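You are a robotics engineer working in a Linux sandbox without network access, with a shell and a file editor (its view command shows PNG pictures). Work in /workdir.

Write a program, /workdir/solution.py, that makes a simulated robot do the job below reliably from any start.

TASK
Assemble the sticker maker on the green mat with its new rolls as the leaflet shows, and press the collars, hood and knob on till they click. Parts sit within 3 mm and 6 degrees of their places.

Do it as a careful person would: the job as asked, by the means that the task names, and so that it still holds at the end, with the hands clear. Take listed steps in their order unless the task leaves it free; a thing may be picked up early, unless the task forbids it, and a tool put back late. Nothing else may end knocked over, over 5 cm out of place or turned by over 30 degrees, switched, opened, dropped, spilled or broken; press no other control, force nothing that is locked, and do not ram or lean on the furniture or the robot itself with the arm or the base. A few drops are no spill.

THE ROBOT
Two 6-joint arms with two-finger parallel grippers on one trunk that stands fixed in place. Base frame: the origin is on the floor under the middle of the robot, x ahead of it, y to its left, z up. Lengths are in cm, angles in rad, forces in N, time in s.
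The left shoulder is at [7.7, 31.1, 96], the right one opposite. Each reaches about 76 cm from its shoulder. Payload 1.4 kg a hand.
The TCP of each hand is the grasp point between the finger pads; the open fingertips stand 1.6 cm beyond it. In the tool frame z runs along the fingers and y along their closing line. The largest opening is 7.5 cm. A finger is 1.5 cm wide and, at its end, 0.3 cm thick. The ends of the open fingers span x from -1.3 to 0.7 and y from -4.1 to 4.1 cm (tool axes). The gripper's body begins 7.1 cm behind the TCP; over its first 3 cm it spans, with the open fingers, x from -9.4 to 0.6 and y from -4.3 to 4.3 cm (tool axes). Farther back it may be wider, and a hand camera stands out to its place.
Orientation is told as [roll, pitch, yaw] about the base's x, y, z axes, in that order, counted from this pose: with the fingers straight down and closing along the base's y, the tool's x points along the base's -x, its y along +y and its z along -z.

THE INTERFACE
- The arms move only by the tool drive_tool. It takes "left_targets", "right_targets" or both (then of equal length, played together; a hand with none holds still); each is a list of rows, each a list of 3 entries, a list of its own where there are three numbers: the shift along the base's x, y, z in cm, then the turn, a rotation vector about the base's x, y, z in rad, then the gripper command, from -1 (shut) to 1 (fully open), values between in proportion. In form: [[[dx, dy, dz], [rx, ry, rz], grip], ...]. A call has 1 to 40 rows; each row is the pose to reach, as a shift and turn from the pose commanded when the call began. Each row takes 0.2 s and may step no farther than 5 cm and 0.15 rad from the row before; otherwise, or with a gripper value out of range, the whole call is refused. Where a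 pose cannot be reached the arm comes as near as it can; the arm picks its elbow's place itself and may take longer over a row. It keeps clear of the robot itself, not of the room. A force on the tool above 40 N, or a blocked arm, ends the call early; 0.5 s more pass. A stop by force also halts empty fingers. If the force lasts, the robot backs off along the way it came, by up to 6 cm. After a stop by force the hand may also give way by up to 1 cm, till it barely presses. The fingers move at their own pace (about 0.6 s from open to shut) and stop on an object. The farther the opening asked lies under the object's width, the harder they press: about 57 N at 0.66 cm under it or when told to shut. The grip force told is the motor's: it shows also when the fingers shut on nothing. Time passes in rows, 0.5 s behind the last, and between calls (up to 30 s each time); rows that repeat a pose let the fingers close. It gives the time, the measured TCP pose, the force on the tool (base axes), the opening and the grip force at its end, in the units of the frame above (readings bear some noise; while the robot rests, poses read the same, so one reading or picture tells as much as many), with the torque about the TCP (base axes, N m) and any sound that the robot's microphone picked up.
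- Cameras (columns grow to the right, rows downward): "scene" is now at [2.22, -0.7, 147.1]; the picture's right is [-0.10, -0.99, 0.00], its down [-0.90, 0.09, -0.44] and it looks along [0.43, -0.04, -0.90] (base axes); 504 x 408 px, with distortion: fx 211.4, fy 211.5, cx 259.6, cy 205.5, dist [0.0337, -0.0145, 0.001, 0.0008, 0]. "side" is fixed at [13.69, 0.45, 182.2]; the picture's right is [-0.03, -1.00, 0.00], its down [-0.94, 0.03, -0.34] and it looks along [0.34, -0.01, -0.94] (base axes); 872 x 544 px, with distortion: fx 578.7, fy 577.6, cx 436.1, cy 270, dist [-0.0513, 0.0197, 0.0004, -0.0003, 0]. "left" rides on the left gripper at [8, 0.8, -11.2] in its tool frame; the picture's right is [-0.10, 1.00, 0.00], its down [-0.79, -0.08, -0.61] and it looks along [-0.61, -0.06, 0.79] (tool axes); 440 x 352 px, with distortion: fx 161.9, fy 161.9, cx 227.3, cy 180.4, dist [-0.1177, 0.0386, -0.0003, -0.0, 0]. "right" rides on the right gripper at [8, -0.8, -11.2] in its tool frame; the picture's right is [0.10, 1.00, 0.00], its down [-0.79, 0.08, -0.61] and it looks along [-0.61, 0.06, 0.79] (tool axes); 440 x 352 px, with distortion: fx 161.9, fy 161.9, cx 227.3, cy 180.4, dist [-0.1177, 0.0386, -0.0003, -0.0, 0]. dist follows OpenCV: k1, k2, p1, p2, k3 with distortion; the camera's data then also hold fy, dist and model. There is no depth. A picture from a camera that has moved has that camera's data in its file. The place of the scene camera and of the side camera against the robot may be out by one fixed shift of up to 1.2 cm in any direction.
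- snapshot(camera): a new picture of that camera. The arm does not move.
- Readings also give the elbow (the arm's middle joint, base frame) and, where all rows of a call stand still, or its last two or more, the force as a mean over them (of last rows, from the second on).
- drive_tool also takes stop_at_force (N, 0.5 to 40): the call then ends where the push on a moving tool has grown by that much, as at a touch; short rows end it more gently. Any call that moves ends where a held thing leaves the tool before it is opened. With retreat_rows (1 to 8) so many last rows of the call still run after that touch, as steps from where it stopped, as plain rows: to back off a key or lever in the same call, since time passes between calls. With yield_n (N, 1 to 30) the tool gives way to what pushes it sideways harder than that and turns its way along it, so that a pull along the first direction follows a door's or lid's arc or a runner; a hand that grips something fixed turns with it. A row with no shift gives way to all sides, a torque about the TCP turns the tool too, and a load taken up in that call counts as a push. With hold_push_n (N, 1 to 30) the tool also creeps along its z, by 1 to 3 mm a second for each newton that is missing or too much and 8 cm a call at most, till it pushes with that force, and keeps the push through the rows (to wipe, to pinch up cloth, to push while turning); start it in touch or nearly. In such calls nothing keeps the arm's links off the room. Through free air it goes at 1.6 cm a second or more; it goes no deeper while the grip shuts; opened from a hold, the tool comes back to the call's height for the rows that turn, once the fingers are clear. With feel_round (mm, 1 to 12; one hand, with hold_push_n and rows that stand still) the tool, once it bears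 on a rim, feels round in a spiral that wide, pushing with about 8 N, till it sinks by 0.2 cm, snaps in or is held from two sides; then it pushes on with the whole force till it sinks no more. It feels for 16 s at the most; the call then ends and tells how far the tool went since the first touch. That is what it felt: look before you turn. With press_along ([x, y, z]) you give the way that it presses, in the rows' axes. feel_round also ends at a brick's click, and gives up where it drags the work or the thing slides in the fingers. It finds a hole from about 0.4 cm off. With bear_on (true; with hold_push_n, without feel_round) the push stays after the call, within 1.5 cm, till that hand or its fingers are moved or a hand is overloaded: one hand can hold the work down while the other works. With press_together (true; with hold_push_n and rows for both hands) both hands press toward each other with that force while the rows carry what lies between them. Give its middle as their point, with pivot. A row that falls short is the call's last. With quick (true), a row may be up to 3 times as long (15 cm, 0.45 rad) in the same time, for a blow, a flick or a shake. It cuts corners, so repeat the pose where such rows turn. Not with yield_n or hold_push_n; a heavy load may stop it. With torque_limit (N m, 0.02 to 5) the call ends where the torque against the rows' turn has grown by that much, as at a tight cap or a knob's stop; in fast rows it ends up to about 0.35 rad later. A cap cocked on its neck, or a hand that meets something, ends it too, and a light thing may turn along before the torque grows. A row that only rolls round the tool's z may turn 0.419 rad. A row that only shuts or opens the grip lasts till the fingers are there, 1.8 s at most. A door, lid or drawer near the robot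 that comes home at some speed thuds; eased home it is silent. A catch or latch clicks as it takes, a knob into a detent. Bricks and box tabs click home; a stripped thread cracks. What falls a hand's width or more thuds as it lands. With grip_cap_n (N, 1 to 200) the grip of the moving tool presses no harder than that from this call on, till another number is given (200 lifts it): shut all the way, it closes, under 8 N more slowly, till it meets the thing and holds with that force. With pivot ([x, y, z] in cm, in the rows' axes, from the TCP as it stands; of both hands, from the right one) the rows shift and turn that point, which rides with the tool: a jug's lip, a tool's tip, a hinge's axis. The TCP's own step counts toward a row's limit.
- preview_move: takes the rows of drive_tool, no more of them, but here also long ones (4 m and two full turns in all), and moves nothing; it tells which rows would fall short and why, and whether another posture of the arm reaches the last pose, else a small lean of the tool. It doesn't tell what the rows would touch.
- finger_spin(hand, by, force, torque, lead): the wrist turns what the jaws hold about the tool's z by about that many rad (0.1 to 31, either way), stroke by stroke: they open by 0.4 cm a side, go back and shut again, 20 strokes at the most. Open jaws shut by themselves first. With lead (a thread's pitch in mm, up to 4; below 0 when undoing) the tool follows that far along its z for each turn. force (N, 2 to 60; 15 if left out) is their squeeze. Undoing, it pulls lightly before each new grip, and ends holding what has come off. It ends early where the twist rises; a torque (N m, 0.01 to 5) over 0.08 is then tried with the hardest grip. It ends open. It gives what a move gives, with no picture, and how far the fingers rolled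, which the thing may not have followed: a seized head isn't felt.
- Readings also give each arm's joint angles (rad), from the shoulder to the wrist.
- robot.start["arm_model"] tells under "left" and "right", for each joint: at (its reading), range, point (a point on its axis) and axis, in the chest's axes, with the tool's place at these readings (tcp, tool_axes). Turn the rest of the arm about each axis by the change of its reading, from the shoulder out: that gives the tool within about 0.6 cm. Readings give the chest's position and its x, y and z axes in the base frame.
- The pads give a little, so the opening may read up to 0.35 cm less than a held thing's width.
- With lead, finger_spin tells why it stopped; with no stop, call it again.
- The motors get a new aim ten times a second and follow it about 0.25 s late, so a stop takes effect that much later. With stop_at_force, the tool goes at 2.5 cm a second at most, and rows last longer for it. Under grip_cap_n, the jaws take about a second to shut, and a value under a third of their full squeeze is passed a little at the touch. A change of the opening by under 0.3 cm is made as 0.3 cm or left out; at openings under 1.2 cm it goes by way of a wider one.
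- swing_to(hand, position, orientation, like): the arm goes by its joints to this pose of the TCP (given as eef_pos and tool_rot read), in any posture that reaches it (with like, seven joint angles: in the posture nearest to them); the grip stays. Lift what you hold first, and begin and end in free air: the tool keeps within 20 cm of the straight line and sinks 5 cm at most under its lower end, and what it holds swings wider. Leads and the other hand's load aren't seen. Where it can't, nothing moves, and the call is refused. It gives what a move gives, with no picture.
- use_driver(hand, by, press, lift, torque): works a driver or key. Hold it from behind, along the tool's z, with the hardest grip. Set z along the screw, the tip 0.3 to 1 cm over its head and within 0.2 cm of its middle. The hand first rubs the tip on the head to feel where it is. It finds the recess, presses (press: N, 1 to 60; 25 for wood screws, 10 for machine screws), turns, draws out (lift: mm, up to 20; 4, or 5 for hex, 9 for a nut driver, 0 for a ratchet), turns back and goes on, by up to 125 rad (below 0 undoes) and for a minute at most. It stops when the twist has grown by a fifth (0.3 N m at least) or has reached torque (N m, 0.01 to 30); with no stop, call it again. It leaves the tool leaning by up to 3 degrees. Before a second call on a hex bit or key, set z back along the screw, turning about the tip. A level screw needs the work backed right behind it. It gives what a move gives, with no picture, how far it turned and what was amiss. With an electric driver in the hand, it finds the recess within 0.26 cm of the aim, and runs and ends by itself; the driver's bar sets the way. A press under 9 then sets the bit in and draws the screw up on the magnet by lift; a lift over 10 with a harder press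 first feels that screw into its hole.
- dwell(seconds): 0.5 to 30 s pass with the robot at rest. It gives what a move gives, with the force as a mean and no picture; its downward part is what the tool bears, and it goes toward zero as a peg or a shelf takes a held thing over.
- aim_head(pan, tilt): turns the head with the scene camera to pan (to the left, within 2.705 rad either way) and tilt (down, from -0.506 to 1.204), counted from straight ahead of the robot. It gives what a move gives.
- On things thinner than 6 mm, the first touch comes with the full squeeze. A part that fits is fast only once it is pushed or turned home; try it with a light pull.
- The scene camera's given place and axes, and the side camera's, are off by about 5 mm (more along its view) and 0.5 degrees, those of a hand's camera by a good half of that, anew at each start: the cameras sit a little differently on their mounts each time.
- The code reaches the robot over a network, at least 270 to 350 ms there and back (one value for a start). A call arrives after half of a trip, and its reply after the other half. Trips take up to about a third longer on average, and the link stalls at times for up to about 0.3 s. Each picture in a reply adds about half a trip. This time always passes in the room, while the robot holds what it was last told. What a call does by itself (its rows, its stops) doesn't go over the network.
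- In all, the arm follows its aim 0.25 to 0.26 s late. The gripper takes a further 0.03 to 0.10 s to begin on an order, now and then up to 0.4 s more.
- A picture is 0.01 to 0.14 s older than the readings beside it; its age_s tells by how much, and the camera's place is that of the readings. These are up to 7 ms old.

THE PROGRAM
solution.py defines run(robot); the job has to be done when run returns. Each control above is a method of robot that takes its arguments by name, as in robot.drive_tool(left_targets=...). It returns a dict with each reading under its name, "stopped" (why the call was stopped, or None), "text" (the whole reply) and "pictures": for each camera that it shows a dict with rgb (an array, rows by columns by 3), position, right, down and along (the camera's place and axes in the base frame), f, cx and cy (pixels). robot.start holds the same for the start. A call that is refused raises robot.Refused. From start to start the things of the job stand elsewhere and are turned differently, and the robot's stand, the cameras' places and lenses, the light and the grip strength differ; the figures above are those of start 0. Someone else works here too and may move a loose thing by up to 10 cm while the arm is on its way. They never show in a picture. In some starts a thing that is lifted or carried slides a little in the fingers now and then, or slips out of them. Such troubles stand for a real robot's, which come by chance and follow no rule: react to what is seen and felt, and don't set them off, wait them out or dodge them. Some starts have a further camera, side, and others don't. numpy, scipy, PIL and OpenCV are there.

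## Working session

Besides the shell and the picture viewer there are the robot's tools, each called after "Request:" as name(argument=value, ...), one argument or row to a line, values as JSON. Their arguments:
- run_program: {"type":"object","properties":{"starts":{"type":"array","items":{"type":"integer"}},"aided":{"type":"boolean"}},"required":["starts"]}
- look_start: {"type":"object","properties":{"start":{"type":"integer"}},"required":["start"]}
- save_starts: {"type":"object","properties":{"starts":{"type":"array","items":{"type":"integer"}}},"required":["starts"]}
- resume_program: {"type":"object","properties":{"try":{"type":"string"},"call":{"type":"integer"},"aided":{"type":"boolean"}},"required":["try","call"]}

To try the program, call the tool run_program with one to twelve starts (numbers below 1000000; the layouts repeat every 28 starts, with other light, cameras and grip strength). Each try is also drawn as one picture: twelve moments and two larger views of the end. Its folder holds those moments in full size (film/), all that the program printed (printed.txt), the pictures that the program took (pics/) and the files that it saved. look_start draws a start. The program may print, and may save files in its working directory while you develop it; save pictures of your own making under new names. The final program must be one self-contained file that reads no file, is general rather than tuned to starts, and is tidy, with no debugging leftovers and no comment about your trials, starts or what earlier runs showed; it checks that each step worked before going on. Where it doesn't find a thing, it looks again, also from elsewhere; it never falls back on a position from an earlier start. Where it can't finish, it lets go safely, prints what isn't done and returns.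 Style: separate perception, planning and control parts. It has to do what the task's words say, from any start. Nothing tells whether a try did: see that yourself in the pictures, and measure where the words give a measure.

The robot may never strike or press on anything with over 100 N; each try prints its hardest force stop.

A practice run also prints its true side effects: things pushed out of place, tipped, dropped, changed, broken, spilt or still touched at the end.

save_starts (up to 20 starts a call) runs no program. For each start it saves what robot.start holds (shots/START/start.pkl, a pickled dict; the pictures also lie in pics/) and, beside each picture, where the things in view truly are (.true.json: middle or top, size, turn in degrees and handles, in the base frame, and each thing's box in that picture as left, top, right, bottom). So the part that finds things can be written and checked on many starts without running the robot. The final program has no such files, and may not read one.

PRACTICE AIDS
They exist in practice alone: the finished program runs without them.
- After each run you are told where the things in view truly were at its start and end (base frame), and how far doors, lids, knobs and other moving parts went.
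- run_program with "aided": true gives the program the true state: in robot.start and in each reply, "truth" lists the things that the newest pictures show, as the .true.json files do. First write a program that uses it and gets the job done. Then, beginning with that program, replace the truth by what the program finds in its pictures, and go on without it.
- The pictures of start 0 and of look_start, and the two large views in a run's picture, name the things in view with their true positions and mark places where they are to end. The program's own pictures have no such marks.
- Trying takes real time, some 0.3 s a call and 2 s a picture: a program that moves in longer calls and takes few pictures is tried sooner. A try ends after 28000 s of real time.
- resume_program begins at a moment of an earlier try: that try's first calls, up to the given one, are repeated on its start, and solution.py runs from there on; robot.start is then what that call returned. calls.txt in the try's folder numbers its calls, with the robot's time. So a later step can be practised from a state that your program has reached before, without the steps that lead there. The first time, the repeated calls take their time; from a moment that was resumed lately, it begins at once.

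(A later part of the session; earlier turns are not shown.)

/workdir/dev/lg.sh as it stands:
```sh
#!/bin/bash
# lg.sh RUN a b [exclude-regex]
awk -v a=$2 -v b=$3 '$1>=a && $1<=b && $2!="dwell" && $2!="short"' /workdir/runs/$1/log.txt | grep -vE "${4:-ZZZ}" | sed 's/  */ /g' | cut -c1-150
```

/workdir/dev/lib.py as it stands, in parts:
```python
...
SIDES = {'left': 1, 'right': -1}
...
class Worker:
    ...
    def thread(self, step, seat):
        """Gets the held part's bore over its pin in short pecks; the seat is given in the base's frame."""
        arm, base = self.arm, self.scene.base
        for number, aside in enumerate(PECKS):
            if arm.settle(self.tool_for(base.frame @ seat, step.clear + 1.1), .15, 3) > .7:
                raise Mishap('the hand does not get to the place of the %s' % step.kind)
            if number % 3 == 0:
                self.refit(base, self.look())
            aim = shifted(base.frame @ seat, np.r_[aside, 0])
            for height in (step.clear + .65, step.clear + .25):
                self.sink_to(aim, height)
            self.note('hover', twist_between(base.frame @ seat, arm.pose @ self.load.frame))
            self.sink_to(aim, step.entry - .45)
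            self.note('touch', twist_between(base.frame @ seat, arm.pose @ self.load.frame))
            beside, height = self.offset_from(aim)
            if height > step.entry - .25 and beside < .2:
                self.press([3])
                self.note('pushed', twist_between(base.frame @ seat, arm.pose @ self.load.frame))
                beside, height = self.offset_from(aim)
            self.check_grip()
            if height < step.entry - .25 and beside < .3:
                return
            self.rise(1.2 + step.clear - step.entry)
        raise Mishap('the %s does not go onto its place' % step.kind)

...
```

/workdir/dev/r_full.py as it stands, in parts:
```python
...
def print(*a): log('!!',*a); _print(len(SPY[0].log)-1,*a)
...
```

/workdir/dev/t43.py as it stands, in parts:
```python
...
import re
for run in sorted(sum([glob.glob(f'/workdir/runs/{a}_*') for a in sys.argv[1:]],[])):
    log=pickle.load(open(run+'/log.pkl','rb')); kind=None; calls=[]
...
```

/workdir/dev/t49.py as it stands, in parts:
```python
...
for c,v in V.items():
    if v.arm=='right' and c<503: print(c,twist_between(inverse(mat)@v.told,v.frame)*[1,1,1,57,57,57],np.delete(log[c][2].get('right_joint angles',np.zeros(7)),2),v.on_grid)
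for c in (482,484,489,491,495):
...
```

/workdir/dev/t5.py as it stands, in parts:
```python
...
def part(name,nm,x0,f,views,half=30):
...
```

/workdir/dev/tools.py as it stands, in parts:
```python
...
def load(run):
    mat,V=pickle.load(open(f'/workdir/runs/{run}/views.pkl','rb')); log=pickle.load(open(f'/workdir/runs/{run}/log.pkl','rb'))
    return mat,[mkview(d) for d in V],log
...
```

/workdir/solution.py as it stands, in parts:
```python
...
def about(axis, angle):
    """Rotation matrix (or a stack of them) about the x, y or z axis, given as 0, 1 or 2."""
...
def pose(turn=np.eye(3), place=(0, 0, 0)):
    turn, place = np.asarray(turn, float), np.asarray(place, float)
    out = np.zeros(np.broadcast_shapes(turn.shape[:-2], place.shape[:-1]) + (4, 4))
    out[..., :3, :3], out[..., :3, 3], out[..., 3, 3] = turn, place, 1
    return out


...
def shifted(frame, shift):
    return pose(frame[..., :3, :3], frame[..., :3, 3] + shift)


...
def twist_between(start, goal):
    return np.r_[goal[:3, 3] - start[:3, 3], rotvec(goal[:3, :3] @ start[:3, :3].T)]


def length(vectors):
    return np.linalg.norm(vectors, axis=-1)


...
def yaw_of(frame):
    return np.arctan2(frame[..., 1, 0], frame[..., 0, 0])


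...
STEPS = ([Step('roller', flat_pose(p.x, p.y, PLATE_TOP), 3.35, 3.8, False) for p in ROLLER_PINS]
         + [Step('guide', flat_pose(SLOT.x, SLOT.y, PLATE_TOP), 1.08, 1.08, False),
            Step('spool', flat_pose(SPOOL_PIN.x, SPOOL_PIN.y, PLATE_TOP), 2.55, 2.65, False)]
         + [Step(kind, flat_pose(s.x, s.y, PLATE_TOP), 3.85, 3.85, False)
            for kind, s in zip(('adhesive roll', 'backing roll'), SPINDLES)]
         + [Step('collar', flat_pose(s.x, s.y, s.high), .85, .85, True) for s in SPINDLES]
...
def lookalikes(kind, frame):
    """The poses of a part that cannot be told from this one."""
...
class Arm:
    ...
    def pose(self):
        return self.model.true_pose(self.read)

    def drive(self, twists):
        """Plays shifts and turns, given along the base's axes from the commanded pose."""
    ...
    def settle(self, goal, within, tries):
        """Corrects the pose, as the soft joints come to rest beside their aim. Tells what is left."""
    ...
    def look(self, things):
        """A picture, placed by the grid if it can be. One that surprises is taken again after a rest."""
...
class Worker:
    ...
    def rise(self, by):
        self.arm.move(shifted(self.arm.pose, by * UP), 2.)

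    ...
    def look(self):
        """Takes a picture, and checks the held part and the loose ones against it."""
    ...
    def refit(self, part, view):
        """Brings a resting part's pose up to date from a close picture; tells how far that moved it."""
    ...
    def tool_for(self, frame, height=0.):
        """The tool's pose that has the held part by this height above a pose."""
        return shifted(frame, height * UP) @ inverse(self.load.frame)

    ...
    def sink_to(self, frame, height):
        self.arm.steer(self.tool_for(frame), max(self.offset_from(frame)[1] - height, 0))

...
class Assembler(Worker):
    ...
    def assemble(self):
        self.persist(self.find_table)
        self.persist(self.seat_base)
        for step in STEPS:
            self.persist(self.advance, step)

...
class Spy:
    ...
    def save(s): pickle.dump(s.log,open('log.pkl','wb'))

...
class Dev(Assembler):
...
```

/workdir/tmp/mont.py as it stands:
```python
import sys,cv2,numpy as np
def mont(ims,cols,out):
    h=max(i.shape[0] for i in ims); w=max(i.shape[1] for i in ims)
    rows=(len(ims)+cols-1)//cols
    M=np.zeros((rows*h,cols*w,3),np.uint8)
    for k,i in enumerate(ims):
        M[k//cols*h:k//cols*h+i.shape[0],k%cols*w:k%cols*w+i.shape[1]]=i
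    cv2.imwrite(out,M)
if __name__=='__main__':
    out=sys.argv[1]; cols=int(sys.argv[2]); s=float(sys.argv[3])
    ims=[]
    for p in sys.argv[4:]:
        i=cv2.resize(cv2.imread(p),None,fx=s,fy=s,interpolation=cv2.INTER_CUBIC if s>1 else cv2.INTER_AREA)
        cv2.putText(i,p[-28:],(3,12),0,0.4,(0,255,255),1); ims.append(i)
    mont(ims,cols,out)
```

```bash
cd /workdir/dev; ./lg.sh 024_start0 60 286 | grep "inhand" | cut -c1-110; ./lg.sh 024_start0 200 286 | grep "touch" | awk '{printf "%s(%s %s %s) ",$1,$3,$4,$5}'; cat > t52.py <<'EOF'
from tools import *
import re
# pecks per fit, with posture
for run in sorted(sum([glob.glob(f'/workdir/runs/{a}_*') for a in sys.argv[1:]],[])):
    log=pickle.load(open(run+'/log.pkl','rb')); out=[]; n=0
    for l in open(run+'/log.txt'):
        w=l.split()
        if len(w)<2: continue
        if w[1]=='LEG': kind=w[2]; n=0; desc=' '.join(w[w.index('put')+1:][:2]); arm=[a for a in SIDES if a in w][0]
        if w[1]=='touch':
            n+=1; q=np.delete(log[int(w[0])][2][arm+'_joint angles'],2)
        if w[1]=='lowered' and n or 'does not go onto' in l:
            out.append((n,kind,desc,q[2],q[4],run[-8:])); n=0
    ALL=globals().setdefault('ALL',[]); ALL+=out
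print(len(ALL),np.bincount([a[0] for a in ALL]))
for a in sorted(ALL,reverse=True):
    if a[0]>=3: print(a)
P=np.array([[a[0],abs(float(a[2].split('p')[1])),a[3]] for a in ALL])
for lo,hi in((0,12),(12,22),(22,32),(32,60)): m=(P[:,1]>=lo)&(P[:,1]<hi); print('pitch',lo,hi,m.sum(),P[m,0].mean())
for lo,hi in((0,.8),(.8,.95),(.95,1.2),(1.2,3)): m=(P[:,2]>=lo)&(P[:,2]<hi); print('elbow',lo,hi,m.sum(),P[m,0].mean())
EOF
echo; python t52.py 023 024
```

```text
 62 inhand w1.83 T(-0.4 -0.1 0.0 t1/1) 
 64 inhand w1.83 T(-0.2 -0.6 0.3 t1/1) 
 66 inhand w1.83 T(-1.0 -0.3 0.5 t0/0) 
 86 inhand w1.83 T(-0.8 -0.5 0.4 t0/0) 
 121 inhand w1.88 T(-1.1 -0.1 0.8 t1/1) 
 123 inhand w1.88 T(-0.8 -0.1 0.7 t1/1) 
 126 inhand w1.88 T(-1.3 0.1 0.3 t1/0) 
 143 inhand w1.88 T(-0.4 0.1 0.4 t1/1) 
 147 inhand w1.88 T(-0.2 -0.4 0.7 t1/1) OFFGRID
 151 inhand w1.88 T(-0.4 -0.0 0.2 t1/0) 
 175 inhand w1.88 T(-0.6 -0.3 0.3 t0/0) 
 200 inhand w1.88 T(-0.5 -0.2 0.4 t0/0) 
 224 inhand w1.88 T(-0.6 0.6 0.6 t1/0) OFFGRID
 243 inhand w1.88 T(-0.8 -0.3 0.4 t1/0) 
 264 inhand w1.88 T(-0.2 -0.8 0.5 t0/0) 
203([1.3 0.4 34.1) 212([1.9 2.7 34.1) 217([3.2 0.4 35.7) 227([1.1 1.9 33.8) 235([1.2 1.2 34.0) 240([2.7 0.8 35.8) 246([1.3 1.7 34.4) 253([0.7 0.6 34.3) 258([1.7 1.2 33.8) 267([0.7 1.6 34.1) 274([1.0 -1.1 34.4) 283([2.0 1.8 34.0) 
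158 [  0 103  14   7   3   6  11   3   1   1   1   1   0   1   4   0   1   0   1]
(18, 'roller', 'y78 p40', np.float64(0.819), np.float64(1.012), '4_start0')
(16, 'adhesive', 'y-31 p30', np.float64(0.859), np.float64(1.56), '3_start6')
(14, 'knob', 'y-52 p45', np.float64(0.799), np.float64(1.204), '4_start0')
(14, 'hood', 'y88 p46', np.float64(0.892), np.float64(0.843), '4_start0')
(14, 'backing', 'y20 p35', np.float64(1.23), np.float64(1.597), '_start13')
(14, 'backing', 'y-52 p25', np.float64(0.84), np.float64(1.391), '4_start6')
(13, 'backing', 'y-56 p5', np.float64(0.932), np.float64(1.508), '3_start5')
(11, 'collar', 'y-25 p20', np.float64(0.948), np.float64(1.557), '3_start3')
(10, 'roller', 'y30 p20', np.float64(0.883), np.float64(1.529), '_start13')
(9, 'collar', 'y26 p40', np.float64(1.318), np.float64(2.135), '4_start3')
(8, 'roller', 'y59 p35', np.float64(0.895), np.float64(1.269), '3_start0')
(7, 'backing', 'y-64 p20', np.float64(0.719), np.float64(1.33), '3_start3')
(7, 'adhesive', 'y-36 p0', np.float64(1.286), np.float64(1.52), '3_start5')
(7, 'adhesive', 'y-30 p15', np.float64(1.033), np.float64(1.487), '_start15')
(6, 'spool', 'y-21 p45', np.float64(0.939), np.float64(1.585), '3_start0')
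(6, 'roller', 'y-92 p25', np.float64(1.004), np.float64(1.189), '4_start6')
(6, 'roller', 'y-62 p15', np.float64(0.836), np.float64(1.452), '4_start6')
(6, 'guide', 'y-92 p5', np.float64(1.14), np.float64(1.52), '3_start6')
(6, 'guide', 'y-0 p0', np.float64(1.269), np.float64(1.518), '_start14')
(6, 'collar', 'y-31 p30', np.float64(0.902), np.float64(1.559), '3_start6')
(6, 'backing', 'y-51 p25', np.float64(0.735), np.float64(1.361), '3_start6')
(6, 'backing', 'y-20 p50', np.float64(0.651), np.float64(1.958), '_start10')
(6, 'adhesive', 'y20 p15', np.float64(0.988), np.float64(1.543), '_start13')
(6, 'adhesive', 'y-40 p35', np.float64(0.92), np.float64(1.658), '_start10')
(6, 'adhesive', 'y-24 p20', np.float64(0.668), np.float64(1.6), '3_start3')
(5, 'roller', 'y58 p35', np.float64(0.885), np.float64(1.264), '4_start0')
(5, 'guide', 'y20 p25', np.float64(0.977), np.float64(1.906), '_start13')
(5, 'collar', 'y19 p20', np.float64(0.92), np.float64(1.548), '_start10')
(5, 'backing', 'y48 p30', np.float64(1.44), np.float64(1.401), '4_start0')
(5, 'backing', 'y-0 p0', np.float64(1.014), np.float64(1.552), '3_start2')
(5, 'adhesive', 'y-40 p10', np.float64(1.211), np.float64(1.501), '3_start1')
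(4, 'roller', 'y-91 p-30', np.float64(0.546), np.float64(1.087), '3_start0')
(4, 'roller', 'y-104 p25', np.float64(1.143), np.float64(1.143), '3_start3')
(4, 'roller', 'y-10 p35', np.float64(0.888), np.float64(1.876), '_start10')
(3, 'spool', 'y-30 p25', np.float64(0.962), np.float64(1.548), '_start15')
(3, 'guide', 'y-2 p40', np.float64(0.883), np.float64(1.925), '4_start0')
(3, 'collar', 'y40 p20', np.float64(1.606), np.float64(1.548), '3_start2')
(3, 'collar', 'y-64 p25', np.float64(1.026), np.float64(1.271), '4_start3')
(3, 'collar', 'y-32 p25', np.float64(1.072), np.float64(1.518), '4_start0')
(3, 'backing', 'y-20 p45', np.float64(0.822), np.float64(1.841), '_start10')
(3, 'adhesive', 'y-31 p20', np.float64(0.77), np.float64(1.525), '3_start0')
pitch 0 12 51 1.8235294117647058
pitch 12 22 47 2.2127659574468086
pitch 22 32 36 2.861111111111111
pitch 32 60 24 5.083333333333333
elbow 0 0.8 13 4.076923076923077
elbow 0.8 0.95 46 3.9565217391304346
elbow 0.95 1.2 72 1.625
elbow 1.2 3 27 2.5925925925925926
```

```bash
cd /workdir/dev; grep -l "feel_round\|hold_push" *.py ../tmp/*.py ../tmp/*/*.py 2>/dev/null; grep -h "feel_round\|hold_push" *.py | cut -c1-220; grep -l "feel_round" ../runs/*/calls.txt; ls ../runs/024_start0; cat ../NOTES* 2>/dev/null | head -30
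```

```text
r_t1.py
t12.py
        a.drive([np.zeros(6)]*3,hold_push_n=8,feel_round=4,press_along=down); say(a,'feel'); print(a.reply['text'])
    if 'feel_round' in k:
calls.txt
film
film.png
log.pkl
log.txt
pics
printed.txt
solution.py
views.pkl
```

```bash
cd /workdir/dev; cat r_t1.py | cut -c1-200; for r in ../runs/01[2-6]*; do python - $r <<'EOF'
import sys,pickle,os
f=sys.argv[1]+'/log.pkl'
if os.path.exists(f):
    for i,(n,k,r) in enumerate(pickle.load(open(f,'rb'))):
        if 'feel_round' in k or 'hold_push_n' in k: print(sys.argv[1][-10:],i,{a:b for a,b in k.items() if 'targets' not in a},r['text'][:330].replace('\n',' | '))
EOF
done | cut -c1-420 | head -12
```

```text
def run(robot):
    S=begin(robot,(40,3,74.9)); a=S.arms[0]
    try: go(S,a)
    finally: S.robot.save()
def go(S,a):
    base=S.things['base'][0]; print(base[:3,3],yaw_of(base))
    for n,(M,pin,pitch,off) in enumerate(zip(S.things['roller'],ROLLER_PINS,(10,30),([0,0,0],[.15,.1,0]))):
        M=flat_pose(*M[:2,3]); R=tool_turn(0,rad(pitch)); G=pose(R,UP*2.5-R[:,2]*.6)
        H=pick(S,a,'roller',M,G,2)
        top=apply(base,[pin.x,pin.y,pin.high]); goal=flat_pose(*top+UP*.5+off)@inverse(H)
        a.swing([shifted(goal,UP*5)]); a.move(shifted(goal,UP*1)); v=a.look(); inhand(a,v,'roller',H)
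        f=fit_edges(SHAPES['base'],base,[v],others=[(SHAPES['roller'],a.pose@H)]); print('base',twist_between(base,f.frame),f.support)
        for i in range(2):
            settle(a,goal,.05,5,'hover'); v=a.look(); print('  seen',err(a,goal))
        say(a,'before')
        down=list(map(float,-S.mat[:3,2]))
        a.drive([np.zeros(6)]*3,hold_push_n=8,feel_round=4,press_along=down); say(a,'feel'); print(a.reply['text'])
        v=a.look(); print('  part',(a.pose@H)[:3,3]-top,np.degrees(rotvec((a.pose@H)[:3,:3]))); inhand(a,v,'roller',H); truth(S,'roller'); truth(S,'base')
        a.set_opening(3.2); say(a,'open'); a.look(); truth(S,'roller')
        a.move(shifted(a.pose,UP*8)); say(a,'up'); a.look(); truth(S,'roller'); truth(S,'base')
012_start1 48 {'hold_push_n': 8, 'feel_round': 4, 'press_along': [-0.0, -0.0, -1.0]} time_s: 82.2 | left_eef_pos: [44.59, 1.79, 82.28] | left_tool_rot: [-0.054, -0.18, 0.0] | left_wrist_force: [-1.5, 2.1, 8.3] | left_mean force: [-1.04, 0.95, 8.14] | left_ft_torque: [0.07, 0.04, -0.01] | left_grip_width: 1.87 | left_finger_force: 58.0 | left_joint angles: [0.6, 0.892, 0.0, 1.154, 0.916, 1.627, 0.59] | left_elbow: [24
012_start1 79 {'hold_push_n': 8, 'feel_round': 4, 'press_along': [-0.0, -0.0, -1.0]} time_s: 130.9 | left_eef_pos: [42.52, 1.74, 81.99] | left_tool_rot: [-0.072, -0.585, 0.03] | left_wrist_force: [-1.5, -0.2, 7.0] | left_mean force: [-2.65, 1.26, 8.32] | left_ft_torque: [0.07, 0.06, 0.03] | left_grip_width: 1.84 | left_finger_force: 58.4 | left_joint angles: [0.721, 0.574, 0.0, 1.796, 0.274, 1.901, 0.644] | left_elbo
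```

```bash
cd /workdir/dev; python - <<'EOF'
import pickle
for i,(n,k,r) in enumerate(pickle.load(open('../runs/012_start1/log.pkl','rb'))):
    if 'feel_round' in k: print(i,[l for l in r['text'].split('\n') if not l.startswith(('left_','right_','chest','head '))])
EOF
grep -A4 "before" ../runs/012_start1/printed.txt | cut -c1-200 | head -12; grep "part\|roller" ../runs/012_start1/printed.txt | cut -c1-160 | head -24
```

```text
48 ['time_s: 82.2', "left joints allow a turn about the tool's z of: [2.793, -1.396]", 'the left tool went since the first touch: [0.04, -0.01, 0.01]']
79 ['time_s: 130.9', "left joints allow a turn about the tool's z of: [2.793, -1.396]", 'the left tool went since the first touch: [0.02, -0.04, 0.02]']
before p [ 4.6  -1.16  7.93] F [-2.6, 0.7, -0.5] w 1.87  []
feel p [ 4.63 -1.23  7.31] F [-1.5, 2.1, 8.3] w 1.87  ['the left tool went since the first touch: [0.04, -0.01, 0.01]']
time_s: 82.2
left_eef_pos: [44.59, 1.79, 82.28]
left_tool_rot: [-0.054, -0.18, 0.0]
--
before p [ 2.4  -1.1   7.71] F [-1.7, 1.6, 0.1] w 1.84  []
feel p [ 2.4  -1.22  7.17] F [-1.5, -0.2, 7.0] w 1.84  ['the left tool went since the first touch: [0.02, -0.04, 0.02]']
time_s: 130.9
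left_eef_pos: [42.52, 1.74, 81.99]
left_tool_rot: [-0.072, -0.585, 0.03]
pick roller True [-0.01  0.   -0.   -0.   -0.   -0.  ] 0.7879384785892405
  part [ 0.3  -0.13  0.1 ] [-1.59 -1.57 -0.42]
pick roller True [-0.   -0.01 -0.   -0.   -0.   -0.  ] 0.8255224445395374
  part [ 0.55 -0.13  0.14] [-1.53 -4.47 -0.01]
```

```bash
cd /workdir/dev; sed -n 148,153p ../runs/024_start0/calls.txt | cut -c1-100; cat > x_head.py <<'EOF'

class Break(BaseException): pass
class Replay:
    def __init__(s,robot,log,n): s.r=robot; s.L=log; s.n=n; s.i=0; s.start=log[0][2]; s.Refused=robot.Refused; s.live=False
    def __getattr__(s,name):
        def f(**k):
            if s.i<s.n:
                s.i+=1; assert s.L[s.i][0]==name,(s.i,name); return s.L[s.i][2]
            if not s.live: s.live=True; raise Break()
            return getattr(s.r,name)(**k)
        return f
def run(robot):
    L=pickle.load(open('/workdir/runs/%s/log.pkl'%RUN,'rb'))
    SPY[0]=robot=Spy(Replay(robot,L,CALL)); a=Dev(robot); ME.append(a)
    try: a.assemble()
    except Break: pass
    try: experiment(a)
    except Exception: print(traceback.format_exc()[-900:])
    finally: del robot.log[1:CALL]; robot.save()
EOF
cat > xb.sh <<'EOF'
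#!/bin/bash
# xb.sh RUN CALL script
(cat /workdir/runs/$1/solution.py; echo; echo "RUN,CALL='$1',$2"; cat /workdir/dev/x_head.py $3) > /workdir/solution.py
EOF
chmod +x xb.sh; cat > x1.py <<'EOF'
def experiment(w):
    arm,base=w.arm,w.scene.base; part=w.load.part
    step=min([s for s in STEPS if s.kind==part.kind],key=lambda s:length((base.frame@s.seat)[:2,3]-(arm.pose@w.load.frame)[:2,3]))
    here=arm.pose@w.load.frame; seat=pose(about(2,yaw_of(here)),(base.frame@step.seat)[:3,3])
    if part.kind in('guide','hood'): seat=min(lookalikes(part.kind,base.frame@step.seat),key=lambda f:length(twist_between(f,here)))
    rng=np.random.default_rng(0); res={}
    def off(): return twist_between(seat,arm.pose@w.load.frame)[:3]*10
    def rose(a,n,per,down):
        k=np.arange(1,n+1); r=a*np.sin(2*np.pi*k/per); th=k*np.pi/per*.76+rng.uniform(0,6)
        rows=np.zeros((n+2,6)); rows[:n,0]=r*np.cos(th); rows[:n,1]=r*np.sin(th); rows[:,2]=-down*np.minimum(np.arange(1,n+3)/2,1); return rows
    def spiral(a,n,per,down):
        k=np.arange(1,n+1); r=a*np.minimum(k/3,1)*(1-.7*k/n); th=2*np.pi*k/per
        rows=np.zeros((n+2,6)); rows[:n,0]=r*np.cos(th); rows[:n,1]=r*np.sin(th); rows[:,2]=-down*np.minimum(np.arange(1,n+3)/2,1); return rows
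    S={'rose4':lambda:rose(.4,24,6,.3),'rose7':lambda:rose(.7,24,6,.3),'rose10':lambda:rose(1.,24,8,.3),'spi4':lambda:spiral(.4,24,6,.3),'spi7':lambda:spiral(.7,24,6,.3),'rose7d':lambda:rose(.7,24,6,.8)}
    for it in range(N):
        for name,f in S.items():
            arm.settle(w.tool_for(seat,step.clear+1.1),.15,3)
            if name=='rose4': w.look()
            aim=shifted(seat,np.r_[rng.normal(0,.1,2),0])
            for h in (step.clear+.65,step.clear+.25,step.entry-.45): w.sink_to(aim,h)
            o0=off(); first=o0[2]<10*step.entry-2.5
            if not first: arm.drive(f())
            o=off(); ok=o[2]<10*step.entry-2.5 and length(o[:2])<4
            log(name,o0.round(1),o.round(1),first,ok); res.setdefault(name,[]).append('-' if first else 'Y' if ok else 'n')
            w.rise(max(step.clear+1.-o[2]/10,.5))
    for k,v in res.items(): print(k,''.join(v))
    w.refit(base,w.look())
N=12
EOF
./xb.sh 024_start0 151 x1.py
```

```text
148 289.9 s drive_tool
149 291.3 s drive_tool
150 292.8 s drive_tool
151 293.1 s snapshot
152 294.9 s drive_tool
153 296.5 s drive_tool
```

Request:
resume_program(
  try="024_start0",
  call=151,
  aided=true,
)

```text
start 0: the program ran to its end; ended at 1449 s after 505 calls; force stops 0; side effects: sm nip1 is still touched; picture: runs/025_start0/film.png
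truly, at the start (base frame, cm): sticker maker base middle [62.2, -4.1, 77.8], turned -16.0 degrees; adhesive roll middle [55.5, 19.4, 76.8], turned -180.0 degrees; pinch roller middle [39.9, -4.6, 76.8], turned -124.0 degrees; backing paper roll middle [47.7, 11.1, 76.8], turned -178.0 degrees; pinch roller middle [68.1, 18.9, 76.8], turned 40.0 degrees; take-up spool middle [47.0, 27.4, 78.2], turned -85.0 degrees; exit guide middle [44.5, -8.0, 76.9], turned -90.0 degrees; retaining collar middle [38.3, 25.3, 75.0], turned -49.0 degrees; retaining collar middle [39.5, 14.7, 75.4], turned 162.0 degrees; clear hood middle [61.0, -24.2, 78.5], turned -90.0 degrees; winding knob middle [41.4, -18.8, 75.8], turned -122.0 degrees
truly, at the end (base frame, cm): sticker maker base middle [56.0, -2.8, 77.8], turned -6.0 degrees; adhesive roll middle [55.6, 19.5, 76.8], turned -180.0 degrees; pinch roller middle [57.2, -1.8, 77.8], turned 69.0 degrees; backing paper roll middle [47.8, 11.2, 76.8], turned -178.0 degrees; pinch roller middle [58.3, -3.4, 81.9], turned 47.0 degrees; take-up spool middle [47.0, 27.5, 78.2], turned -85.0 degrees; exit guide middle [44.6, -7.9, 76.9], turned -90.0 degrees; retaining collar middle [38.2, 25.4, 75.0], turned -47.0 degrees; retaining collar middle [39.6, 14.8, 75.4], turned 162.0 degrees; clear hood middle [61.1, -24.1, 78.5], turned -90.0 degrees; winding knob middle [41.5, -18.7, 75.8], turned -122.0 degrees; green project board middle [55.1, -1.9, 74.9], turned -90.0 degrees; sticker maker leaflet middle [91.9, -1.5, 87.3], turned -84.0 degrees
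655 rose4 nnnnnnnYnnnn
655 rose7 nnnnn-YnnnYn
655 rose10 nYnYYnnYnnnn
655 spi4 nnnnnnnnnnnn
655 spi7 nnnnnnYnnnnn
655 rose7d nnnnnYYYnnnn
656 Traceback (most recent call last):
  File "solution.py", line 2168, in run
    try: experiment(a)
         ~~~~~~~~~~^^^
  File "solution.py", line 2197, in experiment
    w.refit(base,w.look())
    ~~~~~~~^^^^^^^^^^^^^^^
  File "solution.py", line 1761, in refit
    raise Mishap('the %s is not where it was' % part.kind)
<run_path>.Mishap: the base is not where it was
```

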